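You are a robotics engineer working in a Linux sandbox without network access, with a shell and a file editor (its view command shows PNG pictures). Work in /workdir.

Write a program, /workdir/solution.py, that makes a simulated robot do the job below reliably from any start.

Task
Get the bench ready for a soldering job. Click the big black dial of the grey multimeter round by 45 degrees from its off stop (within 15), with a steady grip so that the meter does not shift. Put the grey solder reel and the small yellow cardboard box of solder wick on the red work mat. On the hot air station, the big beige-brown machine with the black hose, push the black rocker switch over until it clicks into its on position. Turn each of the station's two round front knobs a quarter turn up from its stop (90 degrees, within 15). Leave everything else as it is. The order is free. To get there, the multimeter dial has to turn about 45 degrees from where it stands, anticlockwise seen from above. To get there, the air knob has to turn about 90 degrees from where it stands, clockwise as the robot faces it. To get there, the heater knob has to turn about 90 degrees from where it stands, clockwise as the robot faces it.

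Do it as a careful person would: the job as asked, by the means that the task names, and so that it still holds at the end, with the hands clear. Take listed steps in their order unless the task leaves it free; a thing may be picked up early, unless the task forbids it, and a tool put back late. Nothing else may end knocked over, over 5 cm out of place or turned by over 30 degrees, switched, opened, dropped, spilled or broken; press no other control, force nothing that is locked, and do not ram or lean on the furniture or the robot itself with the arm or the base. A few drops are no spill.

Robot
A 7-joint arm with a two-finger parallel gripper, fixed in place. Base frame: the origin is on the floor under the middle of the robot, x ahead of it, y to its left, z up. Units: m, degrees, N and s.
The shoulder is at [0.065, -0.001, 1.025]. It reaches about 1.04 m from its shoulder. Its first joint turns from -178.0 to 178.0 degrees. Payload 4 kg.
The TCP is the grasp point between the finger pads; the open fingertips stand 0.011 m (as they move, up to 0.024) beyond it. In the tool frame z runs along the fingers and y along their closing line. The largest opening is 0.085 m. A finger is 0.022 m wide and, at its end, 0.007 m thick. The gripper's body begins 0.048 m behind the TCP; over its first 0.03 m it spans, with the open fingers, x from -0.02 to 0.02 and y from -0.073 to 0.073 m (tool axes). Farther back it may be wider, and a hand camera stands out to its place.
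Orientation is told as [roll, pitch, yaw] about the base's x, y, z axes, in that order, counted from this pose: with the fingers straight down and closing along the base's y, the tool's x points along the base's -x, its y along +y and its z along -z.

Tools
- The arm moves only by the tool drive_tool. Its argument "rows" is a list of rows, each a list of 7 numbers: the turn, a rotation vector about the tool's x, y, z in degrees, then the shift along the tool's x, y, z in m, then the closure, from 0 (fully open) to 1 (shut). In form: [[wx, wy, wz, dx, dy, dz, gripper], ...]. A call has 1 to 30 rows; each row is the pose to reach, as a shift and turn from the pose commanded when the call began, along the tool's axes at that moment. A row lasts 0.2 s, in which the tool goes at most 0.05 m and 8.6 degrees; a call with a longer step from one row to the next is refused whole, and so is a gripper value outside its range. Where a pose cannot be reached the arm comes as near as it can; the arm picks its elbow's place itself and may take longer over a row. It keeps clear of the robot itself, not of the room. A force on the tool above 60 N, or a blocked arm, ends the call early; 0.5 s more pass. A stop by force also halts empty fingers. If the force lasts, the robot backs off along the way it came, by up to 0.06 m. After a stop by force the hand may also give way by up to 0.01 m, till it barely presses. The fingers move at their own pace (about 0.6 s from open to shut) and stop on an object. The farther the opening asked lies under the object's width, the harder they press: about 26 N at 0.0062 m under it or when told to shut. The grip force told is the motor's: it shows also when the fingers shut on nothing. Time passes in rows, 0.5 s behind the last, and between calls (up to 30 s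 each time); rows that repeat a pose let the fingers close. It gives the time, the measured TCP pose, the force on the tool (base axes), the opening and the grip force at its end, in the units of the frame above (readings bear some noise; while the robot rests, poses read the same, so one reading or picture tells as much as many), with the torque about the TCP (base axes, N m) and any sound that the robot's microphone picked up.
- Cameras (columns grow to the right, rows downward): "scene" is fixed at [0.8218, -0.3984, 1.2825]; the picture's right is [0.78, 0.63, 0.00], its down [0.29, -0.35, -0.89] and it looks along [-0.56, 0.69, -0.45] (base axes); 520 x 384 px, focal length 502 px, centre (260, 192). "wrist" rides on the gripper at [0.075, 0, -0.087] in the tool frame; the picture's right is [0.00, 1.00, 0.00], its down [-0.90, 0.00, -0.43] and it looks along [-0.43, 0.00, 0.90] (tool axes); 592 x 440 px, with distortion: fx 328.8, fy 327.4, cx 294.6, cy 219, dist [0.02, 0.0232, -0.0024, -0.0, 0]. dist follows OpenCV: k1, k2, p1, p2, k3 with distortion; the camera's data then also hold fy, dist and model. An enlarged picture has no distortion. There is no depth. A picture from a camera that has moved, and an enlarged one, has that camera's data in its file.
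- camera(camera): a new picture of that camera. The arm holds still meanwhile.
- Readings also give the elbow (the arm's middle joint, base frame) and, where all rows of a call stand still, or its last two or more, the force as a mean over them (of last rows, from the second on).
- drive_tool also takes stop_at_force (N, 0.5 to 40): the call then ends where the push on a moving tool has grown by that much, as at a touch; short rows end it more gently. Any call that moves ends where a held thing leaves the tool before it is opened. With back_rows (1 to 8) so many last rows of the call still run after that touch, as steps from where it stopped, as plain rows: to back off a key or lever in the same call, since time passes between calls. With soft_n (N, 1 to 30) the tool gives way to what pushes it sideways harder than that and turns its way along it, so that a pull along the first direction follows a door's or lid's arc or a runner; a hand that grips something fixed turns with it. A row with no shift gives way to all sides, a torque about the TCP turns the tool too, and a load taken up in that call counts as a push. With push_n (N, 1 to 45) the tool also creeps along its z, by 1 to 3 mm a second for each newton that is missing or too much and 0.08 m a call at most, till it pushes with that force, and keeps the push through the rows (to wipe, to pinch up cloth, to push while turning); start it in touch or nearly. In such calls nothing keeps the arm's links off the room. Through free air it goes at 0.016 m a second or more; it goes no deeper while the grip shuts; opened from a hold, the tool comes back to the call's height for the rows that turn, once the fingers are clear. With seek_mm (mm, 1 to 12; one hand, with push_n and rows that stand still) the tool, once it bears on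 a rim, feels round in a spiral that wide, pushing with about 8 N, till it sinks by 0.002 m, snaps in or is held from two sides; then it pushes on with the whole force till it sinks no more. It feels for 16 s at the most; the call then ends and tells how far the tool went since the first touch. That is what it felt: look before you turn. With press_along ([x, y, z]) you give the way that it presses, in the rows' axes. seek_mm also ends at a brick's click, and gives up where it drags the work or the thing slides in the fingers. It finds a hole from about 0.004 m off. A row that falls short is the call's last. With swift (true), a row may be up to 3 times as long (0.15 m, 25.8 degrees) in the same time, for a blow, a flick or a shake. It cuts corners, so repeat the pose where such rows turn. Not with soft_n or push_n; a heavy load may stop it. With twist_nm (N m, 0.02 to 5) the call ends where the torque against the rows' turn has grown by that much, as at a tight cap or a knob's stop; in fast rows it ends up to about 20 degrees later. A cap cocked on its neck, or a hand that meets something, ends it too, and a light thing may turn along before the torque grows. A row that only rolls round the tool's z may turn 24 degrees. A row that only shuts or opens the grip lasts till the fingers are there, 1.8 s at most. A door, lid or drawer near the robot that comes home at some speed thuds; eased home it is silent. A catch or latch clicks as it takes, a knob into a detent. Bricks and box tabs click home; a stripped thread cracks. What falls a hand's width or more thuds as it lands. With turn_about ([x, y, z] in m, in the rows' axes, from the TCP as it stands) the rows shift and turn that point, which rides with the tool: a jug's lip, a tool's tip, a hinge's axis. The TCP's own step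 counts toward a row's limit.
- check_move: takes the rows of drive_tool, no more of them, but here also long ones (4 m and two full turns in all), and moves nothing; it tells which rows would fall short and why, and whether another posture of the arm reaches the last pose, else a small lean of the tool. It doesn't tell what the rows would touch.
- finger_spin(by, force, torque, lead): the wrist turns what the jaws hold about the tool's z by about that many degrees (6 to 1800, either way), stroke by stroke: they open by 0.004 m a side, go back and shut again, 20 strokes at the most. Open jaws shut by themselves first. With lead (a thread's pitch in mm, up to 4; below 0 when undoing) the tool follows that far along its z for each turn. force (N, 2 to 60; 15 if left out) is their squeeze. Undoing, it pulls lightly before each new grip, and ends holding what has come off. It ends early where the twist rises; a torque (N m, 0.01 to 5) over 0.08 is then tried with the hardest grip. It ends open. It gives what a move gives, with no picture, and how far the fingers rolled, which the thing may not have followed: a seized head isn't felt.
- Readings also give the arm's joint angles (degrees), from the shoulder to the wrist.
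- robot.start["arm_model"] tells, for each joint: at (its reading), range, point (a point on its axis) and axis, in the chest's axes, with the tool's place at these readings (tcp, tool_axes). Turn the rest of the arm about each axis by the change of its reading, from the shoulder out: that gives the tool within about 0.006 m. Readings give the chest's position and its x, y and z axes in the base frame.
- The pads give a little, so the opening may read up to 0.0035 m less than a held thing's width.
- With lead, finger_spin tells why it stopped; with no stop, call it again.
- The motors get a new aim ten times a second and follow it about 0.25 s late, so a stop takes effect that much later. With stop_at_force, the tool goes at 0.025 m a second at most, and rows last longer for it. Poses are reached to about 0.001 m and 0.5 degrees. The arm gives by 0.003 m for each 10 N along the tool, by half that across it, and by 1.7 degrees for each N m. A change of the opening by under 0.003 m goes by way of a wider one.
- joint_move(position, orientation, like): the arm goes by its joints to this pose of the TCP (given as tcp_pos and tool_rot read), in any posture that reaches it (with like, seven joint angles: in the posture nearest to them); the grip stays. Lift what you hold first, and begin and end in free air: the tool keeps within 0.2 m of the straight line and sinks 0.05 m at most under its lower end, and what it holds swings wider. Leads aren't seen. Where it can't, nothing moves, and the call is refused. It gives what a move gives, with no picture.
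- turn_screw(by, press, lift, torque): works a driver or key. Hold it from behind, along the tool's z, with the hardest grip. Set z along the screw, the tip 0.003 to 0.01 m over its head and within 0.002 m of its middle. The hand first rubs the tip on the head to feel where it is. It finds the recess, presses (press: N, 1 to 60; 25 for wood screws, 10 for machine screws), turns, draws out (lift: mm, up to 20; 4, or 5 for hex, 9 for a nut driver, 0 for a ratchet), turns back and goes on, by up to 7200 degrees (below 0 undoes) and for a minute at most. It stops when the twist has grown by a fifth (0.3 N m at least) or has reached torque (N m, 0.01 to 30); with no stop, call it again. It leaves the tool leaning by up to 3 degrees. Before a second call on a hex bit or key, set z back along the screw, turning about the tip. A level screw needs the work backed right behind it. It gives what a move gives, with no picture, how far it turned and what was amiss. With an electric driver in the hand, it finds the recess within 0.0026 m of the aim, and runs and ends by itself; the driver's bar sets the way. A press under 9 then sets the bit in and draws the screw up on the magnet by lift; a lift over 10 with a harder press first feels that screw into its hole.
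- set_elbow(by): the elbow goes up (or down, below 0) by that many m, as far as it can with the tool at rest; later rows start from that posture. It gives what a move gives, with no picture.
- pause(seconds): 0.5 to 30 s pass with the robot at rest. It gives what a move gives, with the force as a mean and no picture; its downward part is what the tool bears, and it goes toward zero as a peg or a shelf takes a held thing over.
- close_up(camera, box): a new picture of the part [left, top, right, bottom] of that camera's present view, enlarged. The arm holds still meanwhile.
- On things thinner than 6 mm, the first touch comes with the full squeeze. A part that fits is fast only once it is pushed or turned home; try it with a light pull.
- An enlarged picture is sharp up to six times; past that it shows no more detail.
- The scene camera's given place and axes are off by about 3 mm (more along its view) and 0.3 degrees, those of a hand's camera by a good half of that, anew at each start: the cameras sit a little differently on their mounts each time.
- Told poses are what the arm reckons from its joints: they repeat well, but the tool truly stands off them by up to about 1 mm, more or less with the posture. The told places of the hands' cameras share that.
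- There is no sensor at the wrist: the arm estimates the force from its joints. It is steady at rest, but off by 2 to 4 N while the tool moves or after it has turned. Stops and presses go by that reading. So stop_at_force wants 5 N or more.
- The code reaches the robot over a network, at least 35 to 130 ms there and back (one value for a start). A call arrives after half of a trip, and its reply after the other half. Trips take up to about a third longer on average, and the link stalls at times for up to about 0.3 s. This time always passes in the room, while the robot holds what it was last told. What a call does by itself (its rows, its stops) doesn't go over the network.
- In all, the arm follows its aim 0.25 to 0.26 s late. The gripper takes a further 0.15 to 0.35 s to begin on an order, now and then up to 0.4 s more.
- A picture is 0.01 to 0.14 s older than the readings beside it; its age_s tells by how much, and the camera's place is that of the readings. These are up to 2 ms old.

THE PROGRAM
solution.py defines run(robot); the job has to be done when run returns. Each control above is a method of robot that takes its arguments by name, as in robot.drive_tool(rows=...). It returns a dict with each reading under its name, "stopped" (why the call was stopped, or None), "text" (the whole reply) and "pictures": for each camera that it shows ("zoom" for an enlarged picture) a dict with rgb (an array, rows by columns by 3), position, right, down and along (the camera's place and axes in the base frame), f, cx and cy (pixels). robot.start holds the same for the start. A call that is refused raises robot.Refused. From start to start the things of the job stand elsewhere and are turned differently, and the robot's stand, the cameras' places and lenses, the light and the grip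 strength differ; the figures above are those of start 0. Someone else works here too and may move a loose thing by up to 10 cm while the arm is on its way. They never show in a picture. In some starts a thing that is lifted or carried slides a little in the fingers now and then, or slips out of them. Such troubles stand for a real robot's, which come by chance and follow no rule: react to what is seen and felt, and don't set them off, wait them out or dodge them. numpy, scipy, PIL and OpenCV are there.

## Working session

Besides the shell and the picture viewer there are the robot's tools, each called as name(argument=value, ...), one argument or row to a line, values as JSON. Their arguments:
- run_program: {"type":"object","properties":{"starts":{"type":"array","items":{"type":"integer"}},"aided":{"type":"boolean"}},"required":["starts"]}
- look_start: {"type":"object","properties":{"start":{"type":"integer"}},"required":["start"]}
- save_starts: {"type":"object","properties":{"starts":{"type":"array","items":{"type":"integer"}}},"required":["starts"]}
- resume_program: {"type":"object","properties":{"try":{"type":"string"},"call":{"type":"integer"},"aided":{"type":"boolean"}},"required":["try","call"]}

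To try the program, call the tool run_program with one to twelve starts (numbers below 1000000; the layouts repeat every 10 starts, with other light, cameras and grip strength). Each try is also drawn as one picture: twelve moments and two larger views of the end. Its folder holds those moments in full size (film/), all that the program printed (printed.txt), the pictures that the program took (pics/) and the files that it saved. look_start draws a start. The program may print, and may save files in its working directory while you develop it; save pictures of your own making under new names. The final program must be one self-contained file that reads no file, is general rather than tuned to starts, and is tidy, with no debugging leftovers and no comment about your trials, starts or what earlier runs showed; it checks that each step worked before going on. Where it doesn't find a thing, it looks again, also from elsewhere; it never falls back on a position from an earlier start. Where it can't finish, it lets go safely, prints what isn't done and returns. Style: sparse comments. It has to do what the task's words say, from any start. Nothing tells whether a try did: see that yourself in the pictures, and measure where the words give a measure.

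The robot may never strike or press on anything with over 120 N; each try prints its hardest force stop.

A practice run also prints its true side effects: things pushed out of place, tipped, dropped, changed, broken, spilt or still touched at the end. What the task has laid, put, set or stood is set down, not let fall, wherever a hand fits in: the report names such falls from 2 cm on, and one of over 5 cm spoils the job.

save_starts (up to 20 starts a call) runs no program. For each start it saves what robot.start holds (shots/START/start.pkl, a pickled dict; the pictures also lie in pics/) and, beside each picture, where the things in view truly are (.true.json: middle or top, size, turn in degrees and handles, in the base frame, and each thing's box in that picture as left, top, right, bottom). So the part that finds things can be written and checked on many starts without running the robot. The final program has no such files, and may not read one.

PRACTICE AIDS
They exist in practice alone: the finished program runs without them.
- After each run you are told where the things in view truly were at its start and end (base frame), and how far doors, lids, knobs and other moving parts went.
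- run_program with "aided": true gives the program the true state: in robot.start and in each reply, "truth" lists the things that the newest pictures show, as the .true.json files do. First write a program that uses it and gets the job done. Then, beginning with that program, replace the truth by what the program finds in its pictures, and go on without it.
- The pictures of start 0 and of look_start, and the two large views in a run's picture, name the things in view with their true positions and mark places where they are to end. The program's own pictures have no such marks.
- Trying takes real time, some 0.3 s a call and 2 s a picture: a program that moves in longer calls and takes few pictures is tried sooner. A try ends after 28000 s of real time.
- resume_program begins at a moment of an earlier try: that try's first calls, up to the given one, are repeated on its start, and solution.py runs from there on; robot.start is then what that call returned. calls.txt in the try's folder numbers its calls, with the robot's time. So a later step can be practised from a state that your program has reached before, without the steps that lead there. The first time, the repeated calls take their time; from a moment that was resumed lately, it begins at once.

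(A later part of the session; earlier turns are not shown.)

run_program(
  starts=[107,109,111,113],
)

```text
start 107: the program ran to its end; ended at 279 s after 170 calls; force stops 0; side effects: none; picture: runs/012_start107/film.png
truly, at the start (base frame, m): multimeter dial middle [0.612, 0.011, 0.801], turned to 0.0 degrees (shut 0.0, open 225.0); solder reel middle [0.257, 0.306, 0.778], turned -153.0 degrees; red work mat top [0.432, 0.206, 0.762], turned -45.0 degrees; yellow solder wick box middle [0.189, 0.381, 0.769], turned 21.0 degrees; hot air station power switch middle [0.479, 0.551, 0.843], turned to -11.0 degrees (shut -11.0, open 11.0); air knob middle [0.438, 0.582, 0.784], turned to 0.0 degrees (shut 0.0, open 240.0); heater knob middle [0.478, 0.547, 0.784], turned to 0.0 degrees (shut 0.0, open 240.0); steel shim middle [0.311, 0.477, 0.761], turned -44.0 degrees; black USB plug middle [0.323, 0.484, 0.765], turned 100.0 degrees; old grey cable middle [0.291, 0.514, 0.763]; cut-off black phone plug middle [0.295, 0.525, 0.763], turned -28.0 degrees; black spares box middle [0.372, 0.465, 0.768], turned -85.0 degrees; heat tape roll middle [0.344, 0.501, 0.766], turned -45.0 degrees; hot air gun middle [0.34, 0.672, 0.885], turned -131.0 degrees; short black cable middle [0.324, 0.551, 0.762]; hot air hose middle [0.252, 0.571, 0.751]
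truly, at the end (base frame, m): multimeter dial middle [0.612, 0.012, 0.801], turned to 45.0 degrees (shut 0.0, open 225.0); solder reel middle [0.437, 0.184, 0.78], turned 177.0 degrees; red work mat top [0.432, 0.206, 0.762], turned -45.0 degrees; yellow solder wick box middle [0.399, 0.254, 0.771], turned -14.0 degrees; hot air station power switch middle [0.479, 0.55, 0.844], turned to 11.0 degrees (shut -11.0, open 11.0); air knob middle [0.438, 0.582, 0.784], turned to 92.2 degrees (shut 0.0, open 240.0); heater knob middle [0.478, 0.547, 0.784], turned to 90.7 degrees (shut 0.0, open 240.0); dark blue phone middle [0.668, 0.185, 0.903], turned -75.0 degrees; blue-grey rag middle [0.535, 0.177, 0.775], its own corners [[0.469, 0.227, 0.775], [0.552, 0.102, 0.778], [0.611, 0.126, 0.769], [0.504, 0.259, 0.77]], 86% lying open; red rubber work mat middle [0.462, 0.229, 0.761], turned -45.0 degrees; looped white cable middle [0.557, 0.196, 0.771]; white phone battery middle [0.553, 0.291, 0.782], turned -119.0 degrees; flux tin middle [0.576, 0.2, 0.768], turned -45.0 degrees; glue tube cap middle [0.537, 0.062, 0.772], turned -126.0 degrees; screen glue tube middle [0.575, 0.116, 0.771], turned -126.0 degrees; phone stand middle [0.671, 0.186, 0.835], turned -75.0 degrees
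truly, parts that move: multimeter dial turns from 0 (shut) to 225 (open) degrees: 0 at the start, 0 to 45 on the way, 45 at the end; hot air station power switch turns from -11 (shut) to 11 (open) degrees: -11 at the start, -11 to 11 on the way, 11 at the end; air knob turns from 0 (shut) to 240 (open) degrees: 0 at the start, 0 to 92.2 on the way, 92.2 at the end; heater knob turns from 0 (shut) to 240 (open) degrees: 0 at the start, 0 to 90.8 on the way, 90.7 at the end; multimeter hold button slides from 0 (shut) to 2 (open) mm: -0 at the start, -0 to -0 on the way, -0 at the end; multimeter light button slides from 0 (shut) to 2 (open) mm: -0 at the start, -0 to -0 on the way, -0 at the end; left mouse button turns from 0 (shut) to 1 (open) degrees: -0 at the start, -0 to -0 on the way, -0 at the end; mouse wheel turns from 0 (shut) to 360 (open) degrees: 0 at the start, 0 to 0 on the way, 0 at the end
all done

start 109: the program ran to its end; ended at 272 s after 168 calls; force stops 0; side effects: none; picture: runs/012_start109/film.png
truly, at the start (base frame, m): multimeter dial middle [0.612, -0.059, 0.801], turned to 0.0 degrees (shut 0.0, open 225.0); solder reel middle [0.223, 0.342, 0.778], turned -127.0 degrees; red work mat top [0.432, 0.136, 0.762], turned -45.0 degrees; yellow solder wick box middle [0.233, 0.245, 0.769], turned 30.0 degrees; hot air station power switch middle [0.479, 0.48, 0.843], turned to -11.0 degrees (shut -11.0, open 11.0); air knob middle [0.438, 0.511, 0.784], turned to 0.0 degrees (shut 0.0, open 240.0); heater knob middle [0.478, 0.476, 0.784], turned to 0.0 degrees (shut 0.0, open 240.0); hot air gun middle [0.34, 0.601, 0.885], turned -131.0 degrees; old grey cable middle [0.291, 0.443, 0.763]; cut-off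 black phone plug middle [0.295, 0.455, 0.763], turned -28.0 degrees; steel shim middle [0.311, 0.406, 0.761], turned -44.0 degrees; black USB plug middle [0.324, 0.413, 0.765], turned 100.0 degrees; hot air hose middle [0.252, 0.5, 0.751]
truly, at the end (base frame, m): multimeter dial middle [0.612, -0.06, 0.801], turned to 44.8 degrees (shut 0.0, open 225.0); solder reel middle [0.399, 0.188, 0.78], turned -163.0 degrees; red work mat top [0.432, 0.136, 0.762], turned -45.0 degrees; yellow solder wick box middle [0.436, 0.116, 0.771], turned -8.0 degrees; hot air station power switch middle [0.479, 0.48, 0.844], turned to 11.0 degrees (shut -11.0, open 11.0); air knob middle [0.438, 0.511, 0.784], turned to 90.9 degrees (shut 0.0, open 240.0); heater knob middle [0.478, 0.476, 0.784], turned to 91.0 degrees (shut 0.0, open 240.0); dark blue phone middle [0.668, 0.114, 0.903], turned -75.0 degrees; blue-grey rag middle [0.535, 0.107, 0.775], its own corners [[0.469, 0.157, 0.775], [0.552, 0.031, 0.778], [0.611, 0.056, 0.769], [0.504, 0.188, 0.77]], 86% lying open; red rubber work mat middle [0.462, 0.159, 0.761], turned -45.0 degrees; looped white cable middle [0.557, 0.125, 0.771]; white phone battery middle [0.553, 0.221, 0.782], turned -119.0 degrees; flux tin middle [0.576, 0.129, 0.768], turned -45.0 degrees; glue tube cap middle [0.537, -0.009, 0.772], turned -126.0 degrees; screen glue tube middle [0.575, 0.045, 0.771], turned -126.0 degrees; red hook probe middle [0.506, 0.268, 0.768], turned -55.0 degrees
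truly, parts that move: multimeter dial turns from 0 (shut) to 225 (open) degrees: 0 at the start, 0 to 44.8 on the way, 44.8 at the end; hot air station power switch turns from -11 (shut) to 11 (open) degrees: -11 at the start, -11 to 11 on the way, 11 at the end; air knob turns from 0 (shut) to 240 (open) degrees: 0 at the start, 0 to 90.9 on the way, 90.9 at the end; heater knob turns from 0 (shut) to 240 (open) degrees: 0 at the start, 0 to 91 on the way, 91 at the end; multimeter hold button slides from 0 (shut) to 2 (open) mm: -0 at the start, -0 to -0 on the way, -0 at the end; multimeter light button slides from 0 (shut) to 2 (open) mm: -0 at the start, -0 to -0 on the way, -0 at the end; battery connector turns from 0 (shut) to 70 (open) degrees: 40 at the start, 40 to 40 on the way, 40 at the end; left mouse button turns from 0 (shut) to 1 (open) degrees: -0 at the start, -0 to -0 on the way, -0 at the end
all done

start 111: the program ran to its end; ended at 344 s after 170 calls; force stops 0; side effects: none; picture: runs/012_start111/film.png
truly, at the start (base frame, m): multimeter dial middle [0.683, 0.011, 0.801], turned to 0.0 degrees (shut 0.0, open 225.0); solder reel middle [0.347, 0.452, 0.778], turned -48.0 degrees; red work mat top [0.502, 0.206, 0.762], turned -45.0 degrees; yellow solder wick box middle [0.321, 0.361, 0.769], turned 9.0 degrees; hot air station power switch middle [0.549, 0.551, 0.843], turned to -11.0 degrees (shut -11.0, open 11.0); air knob middle [0.508, 0.582, 0.784], turned to 0.0 degrees (shut 0.0, open 240.0); heater knob middle [0.549, 0.547, 0.784], turned to 0.0 degrees (shut 0.0, open 240.0); red rubber work mat middle [0.533, 0.229, 0.761], turned -45.0 degrees; glue tube cap middle [0.607, 0.062, 0.772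], turned -126.0 degrees; blue-grey rag middle [0.606, 0.177, 0.775], its own corners [[0.539, 0.227, 0.774], [0.623, 0.102, 0.778], [0.682, 0.127, 0.769], [0.575, 0.259, 0.77]], 86% lying open; black test lead middle [0.618, -0.034, 0.787]
truly, at the end (base frame, m): multimeter dial middle [0.682, 0.012, 0.801], turned to 44.6 degrees (shut 0.0, open 225.0); solder reel middle [0.461, 0.255, 0.78], turned -74.0 degrees; red work mat top [0.502, 0.207, 0.762], turned -45.0 degrees; yellow solder wick box middle [0.501, 0.183, 0.771], turned -23.0 degrees; hot air station power switch middle [0.55, 0.55, 0.844], turned to 11.0 degrees (shut -11.0, open 11.0); air knob middle [0.509, 0.582, 0.784], turned to 90.4 degrees (shut 0.0, open 240.0); heater knob middle [0.549, 0.547, 0.784], turned to 92.2 degrees (shut 0.0, open 240.0); dark blue phone middle [0.738, 0.185, 0.903], turned -75.0 degrees; blue-grey rag middle [0.606, 0.177, 0.775], its own corners [[0.539, 0.227, 0.775], [0.623, 0.102, 0.778], [0.682, 0.127, 0.769], [0.575, 0.259, 0.77]], 86% lying open; red rubber work mat middle [0.533, 0.23, 0.761], turned -45.0 degrees; looped white cable middle [0.628, 0.196, 0.771]; white phone battery middle [0.624, 0.291, 0.782], turned -119.0 degrees; flux tin middle [0.647, 0.2, 0.768], turned -45.0 degrees; glue tube cap middle [0.607, 0.062, 0.772], turned -126.0 degrees; screen glue tube middle [0.646, 0.116, 0.771], turned -126.0 degrees; red hook probe middle [0.577, 0.339, 0.768], turned -55.0 degrees
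truly, parts that move: multimeter dial turns from 0 (shut) to 225 (open) degrees: 0 at the start, 0 to 44.7 on the way, 44.6 at the end; hot air station power switch turns from -11 (shut) to 11 (open) degrees: -11 at the start, -11 to 11 on the way, 11 at the end; air knob turns from 0 (shut) to 240 (open) degrees: 0 at the start, 0 to 90.5 on the way, 90.4 at the end; heater knob turns from 0 (shut) to 240 (open) degrees: 0 at the start, 0 to 92.2 on the way, 92.2 at the end; multimeter hold button slides from 0 (shut) to 2 (open) mm: -0 at the start, -0 to -0 on the way, -0 at the end; battery connector turns from 0 (shut) to 70 (open) degrees: 40 at the start, 40 to 40 on the way, 40 at the end; left mouse button turns from 0 (shut) to 1 (open) degrees: -0 at the start, -0 to -0 on the way, -0 at the end; right mouse button turns from 0 (shut) to 1 (open) degrees: -0 at the start, -0 to -0 on the way, -0 at the end
all done

start 113: the program ran to its end; ended at 304 s after 168 calls; force stops 0; side effects: none; picture: runs/012_start113/film.png
truly, at the start (base frame, m): multimeter dial middle [0.612, -0.059, 0.801], turned to 0.0 degrees (shut 0.0, open 225.0); solder reel middle [0.266, 0.253, 0.778], turned 91.0 degrees; red work mat top [0.432, 0.136, 0.762], turned -45.0 degrees; yellow solder wick box middle [0.179, 0.339, 0.769], turned 18.0 degrees; hot air station power switch middle [0.479, 0.48, 0.843], turned to -11.0 degrees (shut -11.0, open 11.0); air knob middle [0.438, 0.511, 0.784], turned to 0.0 degrees (shut 0.0, open 240.0); heater knob middle [0.478, 0.476, 0.784], turned to 0.0 degrees (shut 0.0, open 240.0); dark blue phone middle [0.668, 0.114, 0.903], turned -75.0 degrees; red rubber work mat middle [0.462, 0.159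, 0.761], turned -45.0 degrees; white phone battery middle [0.553, 0.221, 0.782], turned -119.0 degrees; red hook probe middle [0.506, 0.268, 0.768], turned -55.0 degrees; battery connector middle [0.579, 0.261, 0.788], turned to 40.0 degrees (shut 0.0, open 70.0); red tape liner middle [0.481, 0.318, 0.762], turned -114.0 degrees; cut-off black USB plug middle [0.506, 0.327, 0.768], turned 134.0 degrees; blue-grey rag middle [0.535, 0.107, 0.775], its own corners [[0.469, 0.157, 0.774], [0.552, 0.031, 0.778], [0.611, 0.056, 0.769], [0.504, 0.188, 0.77]], 86% lying open; graphite strip middle [0.514, 0.303, 0.761], turned -26.0 degrees
truly, at the end (base frame, m): multimeter dial middle [0.612, -0.06, 0.801], turned to 44.8 degrees (shut 0.0, open 225.0); solder reel middle [0.434, 0.116, 0.78], turned 57.0 degrees; red work mat top [0.432, 0.136, 0.762], turned -45.0 degrees; yellow solder wick box middle [0.396, 0.188, 0.771], turned -24.0 degrees; hot air station power switch middle [0.479, 0.48, 0.844], turned to 11.0 degrees (shut -11.0, open 11.0); air knob middle [0.438, 0.511, 0.784], turned to 90.5 degrees (shut 0.0, open 240.0); heater knob middle [0.478, 0.476, 0.784], turned to 91.5 degrees (shut 0.0, open 240.0); dark blue phone middle [0.668, 0.114, 0.903], turned -75.0 degrees; blue-grey rag middle [0.535, 0.107, 0.775], its own corners [[0.469, 0.157, 0.775], [0.552, 0.031, 0.778], [0.611, 0.056, 0.769], [0.504, 0.188, 0.77]], 86% lying open; red rubber work mat middle [0.462, 0.159, 0.761], turned -45.0 degrees; looped white cable middle [0.557, 0.125, 0.771]; white phone battery middle [0.553, 0.221, 0.782], turned -119.0 degrees; flux tin middle [0.576, 0.129, 0.768], turned -45.0 degrees; glue tube cap middle [0.537, -0.009, 0.772], turned -126.0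 degrees; screen glue tube middle [0.575, 0.045, 0.771], turned -126.0 degrees; red hook probe middle [0.506, 0.268, 0.768], turned -55.0 degrees
truly, parts that move: multimeter dial turns from 0 (shut) to 225 (open) degrees: 0 at the start, 0 to 44.8 on the way, 44.8 at the end; hot air station power switch turns from -11 (shut) to 11 (open) degrees: -11 at the start, -11 to 11 on the way, 11 at the end; air knob turns from 0 (shut) to 240 (open) degrees: 0 at the start, 0 to 90.5 on the way, 90.5 at the end; heater knob turns from 0 (shut) to 240 (open) degrees: 0 at the start, 0 to 91.5 on the way, 91.5 at the end; battery connector turns from 0 (shut) to 70 (open) degrees: 40 at the start, 40 to 40 on the way, 40 at the end; multimeter hold button slides from 0 (shut) to 2 (open) mm: -0 at the start, -0 to -0 on the way, -0 at the end; multimeter light button slides from 0 (shut) to 2 (open) mm: -0 at the start, -0 to -0 on the way, -0 at the end; left mouse button turns from 0 (shut) to 1 (open) degrees: -0 at the start, -0 to -0 on the way, -0 at the end
all done
```

```bash
cd /workdir/runs; for r in 012_*; do echo $r $(grep '^dial' $r/log.txt | sed 's/dial//; s/ s 0\...//'| tr '\n' '|'); done; grep -A9 -m1 '^dial' 012_start109/log.txt | cut -c1-190; grep -hE '^(overlook|still|panel)' 012_*/log.txt | awk '{k=$1" "$2" "$3; if($1=="panel")k=$1; if($2=="multimeter")k=$1" "$2; if(!(k in m)||$NF<m[k])m[k]=$NF} END{for(k in m)print k,m[k]}'
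```

```text
012_start107 [0.6112 0.0119 0.8021] yaw 39.8 0| [0.6109 0.0124 0.8021] yaw 39.6 45|
012_start109 [ 0.6131 -0.0599 0.8014] yaw 39.5 0| [ 0.6129 -0.0597 0.8005] yaw 39.4 44|
012_start111 [0.6811 0.0122 0.8009] yaw 39.9 0| [0.6807 0.0126 0.8009] yaw 39.6 44|
012_start113 [ 0.6117 -0.0603 0.803 ] yaw 39.6 0| [ 0.6117 -0.0608 0.8031] yaw 39.7 45|
dial [ 0.6131 -0.0599  0.8014] yaw 39.5 s 0.88 0
    131.2 [0.6128, -0.0603, 0.8561] [-0.4, 0.4, 39.2] J [5.7, 44.2, 21.4, 79.1, -16.5, 59.8, -122.3] F [0.3, 0.7, 0.5] w 0.0852  
    132.8 [0.6127, -0.0603, 0.8562] [-0.4, 0.3, 39.2] J [5.7, 44.2, 21.4, 79.0, -16.5, 59.8, -122.3] F [1.2, 1.0, 0.2] w 0.0196  
    134.9 [0.6131, -0.0596, 0.8264] [-0.3, 0.4, 39.2] J [5.5, 46.6, 20.8, 80.5, -17.5, 56.1, -121.6] F [0.5, 1.2, 0.5] w 0.0196  
    136.0 [0.6131, -0.0594, 0.8266] [-0.3, 0.4, 39.3] J [5.5, 46.5, 20.8, 80.6, -17.5, 56.1, -121.6] F [-0.1, 0.8, 1.2] w 0.008  
    140.8 [0.6122, -0.0591, 0.8266] [-0.1, 0.3, 84.3] J [-0.7, 45.6, 9.6, 80.5, -8.0, 54.6, -83.6] F [-4.3, 2.6, 8.0] w 0.008  ['heard: click, click']
    142.4 [0.6119, -0.0592, 0.8266] [-0.1, 0.3, 84.3] J [-0.7, 45.5, 9.6, 80.6, -8.0, 54.5, -83.6] F [-0.6, 0.7, 0.7] w 0.0196  
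    143.9 [0.6132, -0.0596, 0.862] [-0.3, 0.3, 84.3] J [-0.5, 42.8, 10.2, 78.6, -7.7, 59.0, -83.8] F [-0.8, 0.6, 0.4] w 0.0196  
    145.4 [0.6127, -0.0596, 0.8615] [-0.3, 0.3, 84.3] J [-0.5, 42.8, 10.2, 78.7, -7.7, 58.9, -83.8] F [-1.5, 1.4, -0.3] w 0.0848  
    147.4 [0.5879, -0.0298, 0.9117] [0.0, 0.1, 39.3] J [10.0, 37.2, 22.9, 81.4, -15.0, 64.5, -125.5] F [0.1, 1.1, 0.3] w 0.0848  
overlook hot air 0.85
overlook solder reel 0.93
still solder reel 0.88
overlook solder wick 0.81
panel 0.77
still solder wick 0.65
overlook multimeter 0.88
```

run_program(
  starts=[202,214,226,238,240,255,263,271],
)

```text
start 202: the program ran to its end; ended at 311 s after 184 calls; force stops 0; side effects: none; picture: runs/013_start202/film.png
truly, at the start (base frame, m): multimeter dial middle [0.612, 0.011, 0.801], turned to 0.0 degrees (shut 0.0, open 225.0); solder reel middle [0.27, 0.365, 0.778], turned 12.0 degrees; red work mat top [0.432, 0.206, 0.762], turned -45.0 degrees; yellow solder wick box middle [0.208, 0.39, 0.769], turned -37.0 degrees; hot air station power switch middle [0.479, 0.55, 0.843], turned to -11.0 degrees (shut -11.0, open 11.0); air knob middle [0.438, 0.582, 0.784], turned to 0.0 degrees (shut 0.0, open 240.0); heater knob middle [0.478, 0.547, 0.784], turned to 0.0 degrees (shut 0.0, open 240.0); steel shim middle [0.311, 0.477, 0.761], turned -44.0 degrees; black USB plug middle [0.324, 0.484, 0.765], turned 100.0 degrees; old grey cable middle [0.291, 0.514, 0.763]; black spares box middle [0.373, 0.465, 0.768], turned -85.0 degrees; heat tape roll middle [0.344, 0.501, 0.766], turned -45.0 degrees; cut-off black phone plug middle [0.296, 0.525, 0.763], turned -28.0 degrees; hot air gun middle [0.341, 0.672, 0.885], turned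 -131.0 degrees; short black cable middle [0.324, 0.551, 0.762]; thin blue wire middle [0.456, 0.452, 0.773]
truly, at the end (base frame, m): multimeter dial middle [0.612, 0.011, 0.801], turned to 44.8 degrees (shut 0.0, open 225.0); solder reel middle [0.435, 0.186, 0.78], turned -13.0 degrees; red work mat top [0.432, 0.206, 0.762], turned -45.0 degrees; yellow solder wick box middle [0.398, 0.258, 0.771], turned -69.0 degrees; hot air station power switch middle [0.479, 0.55, 0.844], turned to 11.0 degrees (shut -11.0, open 11.0); air knob middle [0.438, 0.582, 0.784], turned to 90.7 degrees (shut 0.0, open 240.0); heater knob middle [0.478, 0.547, 0.784], turned to 90.9 degrees (shut 0.0, open 240.0); dark blue phone middle [0.668, 0.184, 0.903], turned -75.0 degrees; blue-grey rag middle [0.535, 0.177, 0.775], its own corners [[0.469, 0.227, 0.775], [0.552, 0.102, 0.778], [0.611, 0.126, 0.769], [0.504, 0.258, 0.77]], 86% lying open; red rubber work mat middle [0.463, 0.229, 0.761], turned -45.0 degrees; looped white cable middle [0.557, 0.196, 0.771]; white phone battery middle [0.553, 0.291, 0.782], turned -119.0 degrees; flux tin middle [0.576, 0.2, 0.768], turned -45.0 degrees; glue tube cap middle [0.537, 0.062, 0.772], turned -126.0 degrees; screen glue tube middle [0.575, 0.115, 0.771], turned -126.0 degrees; red hook probe middle [0.506, 0.338, 0.768], turned -55.0 degrees
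truly, parts that move: multimeter dial turns from 0 (shut) to 225 (open) degrees: 0 at the start, 0 to 44.8 on the way, 44.8 at the end; hot air station power switch turns from -11 (shut) to 11 (open) degrees: -11 at the start, -11 to 11 on the way, 11 at the end; air knob turns from 0 (shut) to 240 (open) degrees: 0 at the start, 0 to 90.7 on the way, 90.7 at the end; heater knob turns from 0 (shut) to 240 (open) degrees: 0 at the start, 0 to 91.2 on the way, 90.9 at the end; multimeter hold button slides from 0 (shut) to 2 (open) mm: -0 at the start, -0 to -0 on the way, -0 at the end; multimeter light button slides from 0 (shut) to 2 (open) mm: -0 at the start, -0 to -0 on the way, -0 at the end; left mouse button turns from 0 (shut) to 1 (open) degrees: -0 at the start, -0 to -0 on the way, -0 at the end; mouse wheel turns from 0 (shut) to 360 (open) degrees: 0 at the start, 0 to 0 on the way, 0 at the end
put_on_mat: a move fell short (stopped in row 5: the held thing left the tool; the commanded pose is now the measured one)
all done

start 214: the program ran to its end; ended at 324 s after 170 calls; force stops 0; side effects: none; picture: runs/013_start214/film.png
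truly, at the start (base frame, m): multimeter dial middle [0.612, -0.06, 0.801], turned to 0.0 degrees (shut 0.0, open 225.0); solder reel middle [0.262, 0.33, 0.778], turned -129.0 degrees; red work mat top [0.432, 0.136, 0.762], turned -45.0 degrees; yellow solder wick box middle [0.317, 0.273, 0.769], turned -36.0 degrees; hot air station power switch middle [0.479, 0.48, 0.843], turned to -11.0 degrees (shut -11.0, open 11.0); air knob middle [0.438, 0.511, 0.784], turned to 0.0 degrees (shut 0.0, open 240.0); heater knob middle [0.478, 0.476, 0.784], turned to 0.0 degrees (shut 0.0, open 240.0)
truly, at the end (base frame, m): multimeter dial middle [0.613, -0.061, 0.801], turned to 44.9 degrees (shut 0.0, open 225.0); solder reel middle [0.399, 0.186, 0.78], turned -160.0 degrees; red work mat top [0.432, 0.136, 0.762], turned -45.0 degrees; yellow solder wick box middle [0.435, 0.113, 0.771], turned -66.0 degrees; hot air station power switch middle [0.479, 0.48, 0.844], turned to 11.0 degrees (shut -11.0, open 11.0); air knob middle [0.438, 0.511, 0.784], turned to 90.4 degrees (shut 0.0, open 240.0); heater knob middle [0.478, 0.476, 0.784], turned to 91.0 degrees (shut 0.0, open 240.0); dark blue phone middle [0.668, 0.114, 0.903], turned -75.0 degrees; blue-grey rag middle [0.535, 0.106, 0.775], its own corners [[0.469, 0.157, 0.775], [0.552, 0.031, 0.778], [0.611, 0.056, 0.769], [0.504, 0.188, 0.77]], 86% lying open; red rubber work mat middle [0.463, 0.159, 0.761], turned -45.0 degrees; looped white cable middle [0.557, 0.125, 0.771]; white phone battery middle [0.553, 0.22, 0.782], turned -119.0 degrees; flux tin middle [0.576, 0.129, 0.768], turned -45.0 degrees; glue tube cap middle [0.537, -0.009, 0.772], turned -126.0 degrees; screen glue tube middle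 [0.575, 0.045, 0.771], turned -126.0 degrees; red hook probe middle [0.506, 0.268, 0.768], turned -55.0 degrees
truly, parts that move: multimeter dial turns from 0 (shut) to 225 (open) degrees: 0 at the start, 0 to 44.9 on the way, 44.9 at the end; hot air station power switch turns from -11 (shut) to 11 (open) degrees: -11 at the start, -11 to 11 on the way, 11 at the end; air knob turns from 0 (shut) to 240 (open) degrees: 0 at the start, 0 to 90.4 on the way, 90.4 at the end; heater knob turns from 0 (shut) to 240 (open) degrees: 0 at the start, 0 to 91 on the way, 91 at the end; multimeter hold button slides from 0 (shut) to 2 (open) mm: -0 at the start, -0 to -0 on the way, -0 at the end; multimeter light button slides from 0 (shut) to 2 (open) mm: -0 at the start, -0 to -0 on the way, -0 at the end; battery connector turns from 0 (shut) to 70 (open) degrees: 40 at the start, 40 to 40 on the way, 40 at the end; left mouse button turns from 0 (shut) to 1 (open) degrees: -0 at the start, -0 to -0 on the way, -0 at the end
all done

start 226: the program ran to its end; ended at 285 s after 168 calls; force stops 0; side effects: none; picture: runs/013_start226/film.png
truly, at the start (base frame, m): multimeter dial middle [0.577, 0.047, 0.801], turned to 0.0 degrees (shut 0.0, open 225.0); solder reel middle [0.3, 0.426, 0.778], turned 38.0 degrees; red work mat top [0.396, 0.242, 0.762], turned -45.0 degrees; yellow solder wick box middle [0.219, 0.403, 0.769], turned -21.0 degrees; hot air station power switch middle [0.443, 0.586, 0.843], turned to -11.0 degrees (shut -11.0, open 11.0); air knob middle [0.402, 0.617, 0.784], turned to 0.0 degrees (shut 0.0, open 240.0); heater knob middle [0.443, 0.582, 0.784], turned to 0.0 degrees (shut 0.0, open 240.0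); steel shim middle [0.275, 0.512, 0.761], turned -44.0 degrees; old grey cable middle [0.255, 0.549, 0.763]; black USB plug middle [0.288, 0.519, 0.765], turned 100.0 degrees; cut-off black phone plug middle [0.26, 0.561, 0.763], turned -28.0 degrees; heat tape roll middle [0.308, 0.536, 0.766], turned -45.0 degrees; black spares box middle [0.337, 0.501, 0.768], turned -85.0 degrees; hot air hose middle [0.217, 0.606, 0.751]
truly, at the end (base frame, m): multimeter dial middle [0.576, 0.047, 0.801], turned to 45.0 degrees (shut 0.0, open 225.0); solder reel middle [0.388, 0.235, 0.78], turned 14.0 degrees; red work mat top [0.396, 0.242, 0.762], turned -45.0 degrees; yellow solder wick box middle [0.359, 0.31, 0.771], turned -43.0 degrees; hot air station power switch middle [0.443, 0.586, 0.844], turned to 11.0 degrees (shut -11.0, open 11.0); air knob middle [0.402, 0.617, 0.784], turned to 92.3 degrees (shut 0.0, open 240.0); heater knob middle [0.443, 0.582, 0.784], turned to 90.0 degrees (shut 0.0, open 240.0); dark blue phone middle [0.632, 0.22, 0.903], turned -75.0 degrees; red rubber work mat middle [0.427, 0.265, 0.761], turned -45.0 degrees; blue-grey rag middle [0.5, 0.213, 0.775], its own corners [[0.433, 0.263, 0.775], [0.517, 0.137, 0.778], [0.576, 0.162, 0.769], [0.469, 0.294, 0.77]], 86% lying open; white phone battery middle [0.518, 0.327, 0.782], turned -119.0 degrees; looped white cable middle [0.522, 0.231, 0.771]; flux tin middle [0.541, 0.236, 0.768], turned -45.0 degrees; red hook probe middle [0.471, 0.374, 0.768], turned -55.0 degrees; battery connector middle [0.543, 0.367, 0.788], turned to 40.0 degrees (shut 0.0, open 70.0); glue tube cap middle [0.501, 0.097, 0.772], turned -126.0 degrees
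truly, parts that move: multimeter dial turns from 0 (shut) to 225 (open) degrees: 0 at the start, 0 to 45 on the way, 45 at the end; hot air station power switch turns from -11 (shut) to 11 (open) degrees: -11 at the start, -11 to 11 on the way, 11 at the end; air knob turns from 0 (shut) to 240 (open) degrees: 0 at the start, 0 to 92.3 on the way, 92.3 at the end; heater knob turns from 0 (shut) to 240 (open) degrees: 0 at the start, 0 to 90.1 on the way, 90 at the end; multimeter hold button slides from 0 (shut) to 2 (open) mm: -0 at the start, -0 to -0 on the way, -0 at the end; multimeter light button slides from 0 (shut) to 2 (open) mm: -0 at the start, -0 to -0 on the way, -0 at the end; left mouse button turns from 0 (shut) to 1 (open) degrees: -0 at the start, -0 to -0 on the way, -0 at the end; right mouse button turns from 0 (shut) to 1 (open) degrees: -0 at the start, -0 to -0 on the way, -0 at the end
all done

start 238: the program ran to its end; ended at 279 s after 168 calls; force stops 0; side effects: none; picture: runs/013_start238/film.png
truly, at the start (base frame, m): multimeter dial middle [0.541, 0.011, 0.801], turned to 0.0 degrees (shut 0.0, open 225.0); solder reel middle [0.153, 0.32, 0.778], turned 138.0 degrees; red work mat top [0.361, 0.206, 0.762], turned -45.0 degrees; yellow solder wick box middle [0.197, 0.366, 0.769], turned -44.0 degrees; hot air station power switch middle [0.408, 0.551, 0.843], turned to -11.0 degrees (shut -11.0, open 11.0); air knob middle [0.367, 0.582, 0.784], turned to 0.0 degrees (shut 0.0, open 240.0); heater knob middle [0.407, 0.547, 0.784], turned to 0.0 degrees (shut 0.0, open 240.0); old grey cable middle [0.22, 0.514, 0.763]; steel shim middle [0.24, 0.477, 0.761], turned -44.0 degrees; black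 USB plug middle [0.253, 0.484, 0.765], turned 100.0 degrees; cut-off black phone plug middle [0.225, 0.525, 0.763], turned -28.0 degrees; hot air hose middle [0.181, 0.571, 0.751]; hot air gun middle [0.27, 0.672, 0.885], turned -131.0 degrees; heat tape roll middle [0.273, 0.501, 0.766], turned -45.0 degrees
truly, at the end (base frame, m): multimeter dial middle [0.542, 0.011, 0.801], turned to 44.7 degrees (shut 0.0, open 225.0); solder reel middle [0.324, 0.256, 0.78], turned 109.0 degrees; red work mat top [0.361, 0.206, 0.762], turned -45.0 degrees; yellow solder wick box middle [0.363, 0.184, 0.771], turned -82.0 degrees; hot air station power switch middle [0.408, 0.55, 0.844], turned to 11.0 degrees (shut -11.0, open 11.0); air knob middle [0.367, 0.582, 0.784], turned to 90.2 degrees (shut 0.0, open 240.0); heater knob middle [0.407, 0.547, 0.784], turned to 90.3 degrees (shut 0.0, open 240.0); dark blue phone middle [0.597, 0.185, 0.903], turned -75.0 degrees; blue-grey rag middle [0.464, 0.177, 0.775], its own corners [[0.398, 0.227, 0.775], [0.481, 0.102, 0.778], [0.54, 0.126, 0.769], [0.433, 0.259, 0.77]], 86% lying open; red rubber work mat middle [0.392, 0.229, 0.761], turned -45.0 degrees; looped white cable middle [0.487, 0.196, 0.771]; white phone battery middle [0.482, 0.291, 0.782], turned -119.0 degrees; flux tin middle [0.505, 0.2, 0.768], turned -45.0 degrees; glue tube cap middle [0.466, 0.062, 0.772], turned -126.0 degrees; screen glue tube middle [0.504, 0.116, 0.771], turned -126.0 degrees; red hook probe middle [0.436, 0.339, 0.768], turned -55.0 degrees
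truly, parts that move: multimeter dial turns from 0 (shut) to 225 (open) degrees: 0 at the start, 0 to 44.7 on the way, 44.7 at the end; hot air station power switch turns from -11 (shut) to 11 (open) degrees: -11 at the start, -11 to 11 on the way, 11 at the end; air knob turns from 0 (shut) to 240 (open) degrees: 0 at the start, 0 to 90.2 on the way, 90.2 at the end; heater knob turns from 0 (shut) to 240 (open) degrees: 0 at the start, 0 to 90.4 on the way, 90.3 at the end; multimeter hold button slides from 0 (shut) to 2 (open) mm: -0 at the start, -0 to -0 on the way, -0 at the end; multimeter light button slides from 0 (shut) to 2 (open) mm: -0 at the start, -0 to -0 on the way, -0 at the end; left mouse button turns from 0 (shut) to 1 (open) degrees: -0 at the start, -0 to -0 on the way, -0 at the end; right mouse button turns from 0 (shut) to 1 (open) degrees: -0 at the start, -0 to -0 on the way, -0 at the end
all done

start 240: the program ran to its end; ended at 333 s after 177 calls; force stops 0; side effects: none; picture: runs/013_start240/film.png
truly, at the start (base frame, m): multimeter dial middle [0.577, 0.047, 0.801], turned to 0.0 degrees (shut 0.0, open 225.0); solder reel middle [0.19, 0.438, 0.778], turned -17.0 degrees; red work mat top [0.396, 0.242, 0.762], turned -45.0 degrees; yellow solder wick box middle [0.303, 0.424, 0.769], turned 94.0 degrees; air knob middle [0.402, 0.617, 0.784], turned to 0.0 degrees (shut 0.0, open 240.0); heater knob middle [0.443, 0.582, 0.784], turned to 0.0 degrees (shut 0.0, open 240.0); black test lead middle [0.512, 0.001, 0.787]; multimeter hold button middle [0.586, 0.081, 0.799], slid to -0.0 (shut 0.0, open 0.002); glue tube cap middle [0.501, 0.097, 0.772], turned -126.0 degrees; multimeter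 light button middle [0.612, 0.05, 0.799], slid to -0.0 (shut 0.0, open 0.002); dark blue phone middle [0.632, 0.22, 0.903], turned -75.0 degrees; multimeter middle [0.582, 0.051, 0.787], turned -50.0 degrees; left mouse button middle [0.619, 0.004, 0.786], turned to -0.0 degrees (shut 0.0, open 1.0); black test probe middle [0.574, 0.11, 0.769], turned -136.0 degrees; computer mouse middle [0.612, -0.022, 0.777], turned -38.0 degrees; mouse wheel middle [0.63, 0.0, 0.782], turned to 0.0 degrees (shut 0.0, open 360.0)
truly, at the end (base frame, m): multimeter dial middle [0.577, 0.047, 0.801], turned to 45.0 degrees (shut 0.0, open 225.0); solder reel middle [0.36, 0.292, 0.78], turned -45.0 degrees; red work mat top [0.396, 0.242, 0.762], turned -45.0 degrees; yellow solder wick box middle [0.4, 0.221, 0.771], turned 45.0 degrees; air knob middle [0.402, 0.617, 0.784], turned to 90.7 degrees (shut 0.0, open 240.0); heater knob middle [0.443, 0.582, 0.784], turned to 91.3 degrees (shut 0.0, open 240.0); dark blue phone middle [0.632, 0.22, 0.903], turned -75.0 degrees; blue-grey rag middle [0.5, 0.213, 0.775], its own corners [[0.433, 0.263, 0.775], [0.517, 0.137, 0.778], [0.576, 0.162, 0.769], [0.469, 0.294, 0.77]], 86% lying open; red rubber work mat middle [0.427, 0.265, 0.761], turned -45.0 degrees; looped white cable middle [0.522, 0.231, 0.771]; white phone battery middle [0.518, 0.327, 0.782], turned -119.0 degrees; flux tin middle [0.541, 0.236, 0.768], turned -45.0 degrees; glue tube cap middle [0.501, 0.097, 0.772], turned -126.0 degrees; screen glue tube middle [0.54, 0.151, 0.771], turned -126.0 degrees; red hook probe middle [0.471, 0.374, 0.768], turned -55.0 degrees; phone stand middle [0.636, 0.221, 0.835], turned -75.0 degrees
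truly, parts that move: multimeter dial turns from 0 (shut) to 225 (open) degrees: 0 at the start, 0 to 45 on the way, 45 at the end; air knob turns from 0 (shut) to 240 (open) degrees: 0 at the start, 0 to 90.7 on the way, 90.7 at the end; heater knob turns from 0 (shut) to 240 (open) degrees: 0 at the start, 0 to 91.4 on the way, 91.3 at the end; multimeter hold button slides from 0 (shut) to 2 (open) mm: -0 at the start, -0 to -0 on the way, -0 at the end; multimeter light button slides from 0 (shut) to 2 (open) mm: -0 at the start, -0 to -0 on the way, -0 at the end; left mouse button turns from 0 (shut) to 1 (open) degrees: -0 at the start, -0 to -0 on the way, -0 at the end; mouse wheel turns from 0 (shut) to 360 (open) degrees: 0 at the start, 0 to 0 on the way, 0 at the end; hot air station power switch turns from -11 (shut) to 11 (open) degrees: -11 at the start, -11 to 11 on the way, 11 at the end
put_on_mat: the solder wick box is no longer where it was seen
all done

start 255: the program ran to its end; ended at 315 s after 170 calls; force stops 0; side effects: none; picture: runs/013_start255/film.png
truly, at the start (base frame, m): multimeter dial middle [0.612, 0.011, 0.801], turned to 0.0 degrees (shut 0.0, open 225.0); solder reel middle [0.24, 0.427, 0.778], turned 130.0 degrees; red work mat top [0.432, 0.206, 0.762], turned -45.0 degrees; yellow solder wick box middle [0.165, 0.4, 0.769], turned -153.0 degrees; hot air station power switch middle [0.479, 0.551, 0.843], turned to -11.0 degrees (shut -11.0, open 11.0); air knob middle [0.438, 0.582, 0.784], turned to 0.0 degrees (shut 0.0, open 240.0); heater knob middle [0.478, 0.547, 0.784], turned to 0.0 degrees (shut 0.0, open 240.0); steel shim middle [0.311, 0.477, 0.761], turned -44.0 degrees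; black USB plug middle [0.323, 0.484, 0.765], turned 100.0 degrees; old grey cable middle [0.291, 0.514, 0.763]; black spares box middle [0.372, 0.465, 0.768], turned -85.0 degrees; cut-off black phone plug middle [0.295, 0.525, 0.763], turned -28.0 degrees; heat tape roll middle [0.344, 0.501, 0.766], turned -45.0 degrees; hot air gun middle [0.34, 0.672, 0.885], turned -131.0 degrees; short black cable middle [0.324, 0.551, 0.762]; hot air hose middle [0.252, 0.571, 0.751]
truly, at the end (base frame, m): multimeter dial middle [0.612, 0.012, 0.801], turned to 45.0 degrees (shut 0.0, open 225.0); solder reel middle [0.436, 0.186, 0.78], turned 84.0 degrees; red work mat top [0.432, 0.206, 0.762], turned -45.0 degrees; yellow solder wick box middle [0.397, 0.256, 0.771], turned 169.0 degrees; hot air station power switch middle [0.479, 0.55, 0.844], turned to 11.0 degrees (shut -11.0, open 11.0); air knob middle [0.438, 0.582, 0.784], turned to 90.1 degrees (shut 0.0, open 240.0); heater knob middle [0.478, 0.547, 0.784], turned to 90.5 degrees (shut 0.0, open 240.0); dark blue phone middle [0.668, 0.185, 0.903], turned -75.0 degrees; blue-grey rag middle [0.535, 0.177, 0.775], its own corners [[0.469, 0.227, 0.775], [0.552, 0.102, 0.778], [0.611, 0.126, 0.769], [0.504, 0.259, 0.77]], 86% lying open; red rubber work mat middle [0.462, 0.23, 0.761], turned -45.0 degrees; looped white cable middle [0.557, 0.196, 0.771]; white phone battery middle [0.553, 0.291, 0.782], turned -119.0 degrees; flux tin middle [0.576, 0.2, 0.768], turned -45.0 degrees; glue tube cap middle [0.537, 0.062, 0.772], turned -126.0 degrees; screen glue tube middle [0.575, 0.116, 0.771], turned -126.0 degrees; red hook probe middle [0.506, 0.339, 0.768], turned -55.0 degrees
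truly, parts that move: multimeter dial turns from 0 (shut) to 225 (open) degrees: 0 at the start, 0 to 45 on the way, 45 at the end; hot air station power switch turns from -11 (shut) to 11 (open) degrees: -11 at the start, -11 to 11 on the way, 11 at the end; air knob turns from 0 (shut) to 240 (open) degrees: 0 at the start, 0 to 90.1 on the way, 90.1 at the end; heater knob turns from 0 (shut) to 240 (open) degrees: 0 at the start, 0 to 90.6 on the way, 90.5 at the end; multimeter hold button slides from 0 (shut) to 2 (open) mm: -0 at the start, -0 to -0 on the way, -0 at the end; multimeter light button slides from 0 (shut) to 2 (open) mm: -0 at the start, -0 to -0 on the way, -0 at the end; left mouse button turns from 0 (shut) to 1 (open) degrees: -0 at the start, -0 to -0 on the way, -0 at the end; mouse wheel turns from 0 (shut) to 360 (open) degrees: 0 at the start, 0 to 0 on the way, 0 at the end
all done

start 263: the program ran to its end; ended at 321 s after 168 calls; force stops 0; side effects: none; picture: runs/013_start263/film.png
truly, at the start (base frame, m): multimeter dial middle [0.612, -0.059, 0.801], turned to 0.0 degrees (shut 0.0, open 225.0); solder reel middle [0.266, 0.253, 0.778], turned 91.0 degrees; red work mat top [0.432, 0.136, 0.762], turned -45.0 degrees; yellow solder wick box middle [0.179, 0.339, 0.769], turned 18.0 degrees; hot air station power switch middle [0.479, 0.48, 0.843], turned to -11.0 degrees (shut -11.0, open 11.0); air knob middle [0.438, 0.511, 0.784], turned to 0.0 degrees (shut 0.0, open 240.0); heater knob middle [0.478, 0.476, 0.784], turned to 0.0 degrees (shut 0.0, open 240.0); dark blue phone middle [0.668, 0.114, 0.903], turned -75.0 degrees; red rubber work mat middle [0.462, 0.159, 0.761], turned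 -45.0 degrees; white phone battery middle [0.553, 0.221, 0.782], turned -119.0 degrees; red hook probe middle [0.506, 0.268, 0.768], turned -55.0 degrees; battery connector middle [0.579, 0.261, 0.788], turned to 40.0 degrees (shut 0.0, open 70.0); blue-grey rag middle [0.535, 0.107, 0.775], its own corners [[0.469, 0.157, 0.774], [0.552, 0.031, 0.778], [0.611, 0.056, 0.769], [0.504, 0.188, 0.77]], 86% lying open; looped white cable middle [0.557, 0.125, 0.771]; red tape liner middle [0.481, 0.318, 0.762], turned -114.0 degrees; cut-off black USB plug middle [0.506, 0.327, 0.768], turned 134.0 degrees
truly, at the end (base frame, m): multimeter dial middle [0.612, -0.06, 0.801], turned to 44.6 degrees (shut 0.0, open 225.0); solder reel middle [0.435, 0.113, 0.78], turned 56.0 degrees; red work mat top [0.432, 0.136, 0.762], turned -45.0 degrees; yellow solder wick box middle [0.396, 0.186, 0.771], turned -24.0 degrees; hot air station power switch middle [0.479, 0.48, 0.844], turned to 11.0 degrees (shut -11.0, open 11.0); air knob middle [0.438, 0.511, 0.784], turned to 91.0 degrees (shut 0.0, open 240.0); heater knob middle [0.478, 0.476, 0.784], turned to 90.9 degrees (shut 0.0, open 240.0); dark blue phone middle [0.668, 0.114, 0.903], turned -75.0 degrees; blue-grey rag middle [0.535, 0.107, 0.775], its own corners [[0.469, 0.157, 0.775], [0.552, 0.031, 0.778], [0.611, 0.056, 0.769], [0.504, 0.188, 0.77]], 86% lying open; red rubber work mat middle [0.462, 0.159, 0.761], turned -45.0 degrees; looped white cable middle [0.557, 0.125, 0.771]; white phone battery middle [0.553, 0.221, 0.782], turned -119.0 degrees; flux tin middle [0.576, 0.129, 0.768], turned -45.0 degrees; glue tube cap middle [0.537, -0.009, 0.772], turned -126.0 degrees; screen glue tube middle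 [0.575, 0.045, 0.771], turned -126.0 degrees; red hook probe middle [0.506, 0.268, 0.768], turned -55.0 degrees
truly, parts that move: multimeter dial turns from 0 (shut) to 225 (open) degrees: 0 at the start, 0 to 44.6 on the way, 44.6 at the end; hot air station power switch turns from -11 (shut) to 11 (open) degrees: -11 at the start, -11 to 11 on the way, 11 at the end; air knob turns from 0 (shut) to 240 (open) degrees: 0 at the start, 0 to 91.1 on the way, 91 at the end; heater knob turns from 0 (shut) to 240 (open) degrees: 0 at the start, 0 to 90.9 on the way, 90.9 at the end; battery connector turns from 0 (shut) to 70 (open) degrees: 40 at the start, 40 to 40 on the way, 40 at the end; multimeter hold button slides from 0 (shut) to 2 (open) mm: -0 at the start, -0 to -0 on the way, -0 at the end; multimeter light button slides from 0 (shut) to 2 (open) mm: -0 at the start, -0 to -0 on the way, -0 at the end; left mouse button turns from 0 (shut) to 1 (open) degrees: -0 at the start, -0 to -0 on the way, -0 at the end
all done

start 271: the program ran to its end; ended at 514 s after 218 calls; force stops 0; side effects: none; picture: runs/013_start271/film.png
truly, at the start (base frame, m): multimeter dial middle [0.683, 0.011, 0.801], turned to 0.0 degrees (shut 0.0, open 225.0); solder reel middle [0.347, 0.452, 0.778], turned -48.0 degrees; red work mat top [0.502, 0.206, 0.762], turned -45.0 degrees; yellow solder wick box middle [0.321, 0.361, 0.769], turned 9.0 degrees; hot air station power switch middle [0.549, 0.551, 0.843], turned to -11.0 degrees (shut -11.0, open 11.0); air knob middle [0.508, 0.582, 0.784], turned to 0.0 degrees (shut 0.0, open 240.0); heater knob middle [0.549, 0.547, 0.784], turned to 0.0 degrees (shut 0.0, open 240.0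); red rubber work mat middle [0.533, 0.229, 0.761], turned -45.0 degrees; black spares box middle [0.443, 0.466, 0.768], turned -85.0 degrees; red hook probe middle [0.577, 0.339, 0.768], turned -55.0 degrees; red tape liner middle [0.552, 0.388, 0.762], turned -114.0 degrees; white phone battery middle [0.624, 0.291, 0.782], turned -119.0 degrees; black USB plug middle [0.394, 0.484, 0.765], turned 100.0 degrees; steel shim middle [0.381, 0.477, 0.761], turned -44.0 degrees; thin blue wire middle [0.526, 0.452, 0.773]; cut-off black USB plug middle [0.577, 0.397, 0.768], turned 134.0 degrees
truly, at the end (base frame, m): multimeter dial middle [0.683, 0.012, 0.801], turned to 45.1 degrees (shut 0.0, open 225.0); solder reel middle [0.464, 0.259, 0.78], turned -93.0 degrees; red work mat top [0.502, 0.206, 0.762], turned -45.0 degrees; yellow solder wick box middle [0.502, 0.187, 0.771], turned -23.0 degrees; hot air station power switch middle [0.549, 0.551, 0.844], turned to 11.0 degrees (shut -11.0, open 11.0); air knob middle [0.508, 0.582, 0.784], turned to 90.5 degrees (shut 0.0, open 240.0); heater knob middle [0.549, 0.547, 0.784], turned to 90.3 degrees (shut 0.0, open 240.0); dark blue phone middle [0.738, 0.185, 0.903], turned -75.0 degrees; red rubber work mat middle [0.533, 0.23, 0.761], turned -45.0 degrees; blue-grey rag middle [0.606, 0.177, 0.775], its own corners [[0.539, 0.227, 0.774], [0.623, 0.102, 0.778], [0.682, 0.127, 0.769], [0.575, 0.259, 0.77]], 86% lying open; looped white cable middle [0.628, 0.196, 0.771]; white phone battery middle [0.624, 0.291, 0.782], turned -119.0 degrees; flux tin middle [0.647, 0.2, 0.768], turned -45.0 degrees; glue tube cap middle [0.607, 0.062, 0.772], turned -126.0 degrees; screen glue tube middle [0.646, 0.116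, 0.771], turned -126.0 degrees; red hook probe middle [0.577, 0.339, 0.768], turned -55.0 degrees
truly, parts that move: multimeter dial turns from 0 (shut) to 225 (open) degrees: 0 at the start, 0 to 45.1 on the way, 45.1 at the end; hot air station power switch turns from -11 (shut) to 11 (open) degrees: -11 at the start, -11 to 11 on the way, 11 at the end; air knob turns from 0 (shut) to 240 (open) degrees: 0 at the start, 0 to 90.5 on the way, 90.5 at the end; heater knob turns from 0 (shut) to 240 (open) degrees: 0 at the start, 0 to 90.3 on the way, 90.3 at the end; multimeter hold button slides from 0 (shut) to 2 (open) mm: -0 at the start, -0 to -0 on the way, -0 at the end; battery connector turns from 0 (shut) to 70 (open) degrees: 40 at the start, 40 to 40 on the way, 40 at the end; multimeter light button slides from 0 (shut) to 2 (open) mm: -0 at the start, -0 to -0 on the way, -0 at the end; left mouse button turns from 0 (shut) to 1 (open) degrees: -0 at the start, -0 to -0 on the way, -0 at the end
put_on_mat: a move fell short (stopped in row 9: the held thing left the tool; the commanded pose is now the measured one)
put_on_mat: a move fell short (stopped in row 5: the held thing left the tool; the commanded pose is now the measured one)
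put_on_mat: a move fell short (stopped in row 16: the held thing left the tool; the commanded pose is now the measured one)
all done
```

```bash
cd /workdir/runs; for r in 011_start108 013_start202 013_start271; do echo == $r; grep -B2 -A14 'held thing left' $r/log.txt | grep -E -B2 'held thing left|^overlook' | grep -vE '^(--|view)' | sed 's/J \[[^]]*\]//' | cut -c1-135; done; grep -E '^(overlook|still|grip)' 013_start240/log.txt | head -9
```

```text
== 011_start108
    99.7 [0.1538, 0.3207, 0.7909] [-0.2, 0.2, 49.7]  F [-1.3, -0.3, 1.5] w 0.0387  
    101.3 [0.1535, 0.3198, 0.8342] [-0.2, 0.1, 49.8]  F [-0.6, 0.1, -1.0] w 0.0  
    102.1 [0.1541, 0.3198, 0.8338] [-0.3, 0.2, 49.8]  F [0.5, -0.8, 0.6] w 0.0 stopped in row 1: the held thing left the tool; the comm
    110.4 [0.1543, 0.3198, 1.1001] [-0.2, 0.1, 43.8]  F [-0.6, 1.8, 0.0] w 0.0851  
overlook solder reel [0.1553 0.3216 0.7977] yaw -1.0 s 0.83
== 013_start202
still solder reel [0.2673 0.3638 0.7978] yaw 19.4 s 0.92
    65.0 [0.268, 0.3636, 0.7916] [0.3, 0.0, 19.7]  F [0.6, -0.6, -0.7] w 0.0385  
    67.3 [0.2686, 0.364, 0.8345] [0.1, -0.1, 19.6]  F [1.8, 0.1, -2.8] w 0.0 stopped in row 5: the held thing left the tool; the comman
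    75.5 [0.2683, 0.3643, 1.0998] [-0.1, -0.1, 30.3]  F [2.2, -0.8, -3.1] w 0.0853  
overlook solder reel [0.2618 0.3601 0.7978] yaw 6.1 s 0.96
== 013_start271
    79.2 [0.3222, 0.3611, 0.7874] [-0.1, -0.1, 97.6]  F [-0.1, 2.0, 0.8] w 0.0396  
    80.4 [0.3216, 0.3607, 0.8153] [-0.1, -0.2, 97.6]  F [-1.1, 2.0, 0.0] w 0.0396  
    82.8 [0.399, 0.288, 0.8152] [-0.1, -0.2, 85.1]  F [0.6, 1.3, 1.0] w 0.0 stopped in row 9: the held thing left the tool; the command
    105.1 [0.3995, 0.2885, 1.0997] [0.1, -0.1, 10.1]  F [0.0, -2.2, 2.2] w 0.0849  
overlook solder wick box [0.3484 0.3346 0.7792] yaw 3.2 s 0.87
still solder reel [0.3484 0.4514 0.7982] yaw -7.5 s 0.82
    188.6 [0.348, 0.4518, 0.7916] [-0.1, -0.3, 78.4]  F [-1.3, -0.5, 1.1] w 0.0387  
    191.0 [0.3477, 0.4521, 0.8352] [-0.1, -0.4, 78.5]  F [-1.0, -0.3, 0.7] w 0.0 stopped in row 5: the held thing left the tool; the co
    213.8 [0.3476, 0.4516, 1.0996] [0.1, 0.1, 27.3]  F [-2.2, -3.9, 4.5] w 0.0852  
overlook solder reel [0.3402 0.4524 0.7982] yaw 0.6 s 0.96
    238.9 [0.3424, 0.453, 0.7918] [-0.1, -0.2, 75.2]  F [1.8, 0.3, 0.1] w 0.0387  
    240.6 [0.3421, 0.4532, 0.8351] [-0.1, -0.2, 75.3]  F [2.1, 0.0, 0.0] w 0.0387  
    244.3 [0.4507, 0.2843, 0.8343] [-0.2, 0.0, 53.1]  F [2.7, 0.9, 1.7] w 0.0 stopped in row 16: the held thing left the tool; the comm
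    267.7 [0.4505, 0.284, 1.0997] [-0.2, 0.1, 5.7]  F [1.1, -0.5, 2.0] w 0.0849  
overlook solder reel [0.4139 0.3382 0.7982] yaw 1.3 s 0.96
overlook solder reel [0.1903 0.4395 0.7978] yaw 2.9 s 0.93
overlook solder wick box [0.3039 0.4254 0.7788] yaw 94.1 s 0.91
overlook solder wick box [0.3039 0.4253 0.7788] yaw 94.0 s 0.91
grip (np.float64(364.0402928963485), 0.04)
still solder wick box None
overlook solder wick box [0.2471 0.3956 0.7788] yaw 76.3 s 0.88
grip (np.float64(346.2986107296708), 0.04)
still solder wick box [0.245  0.3949 0.7788] yaw 76.6 s 0.65
still solder wick box [0.2445 0.395  0.7788] yaw 75.9 s 0.65
```

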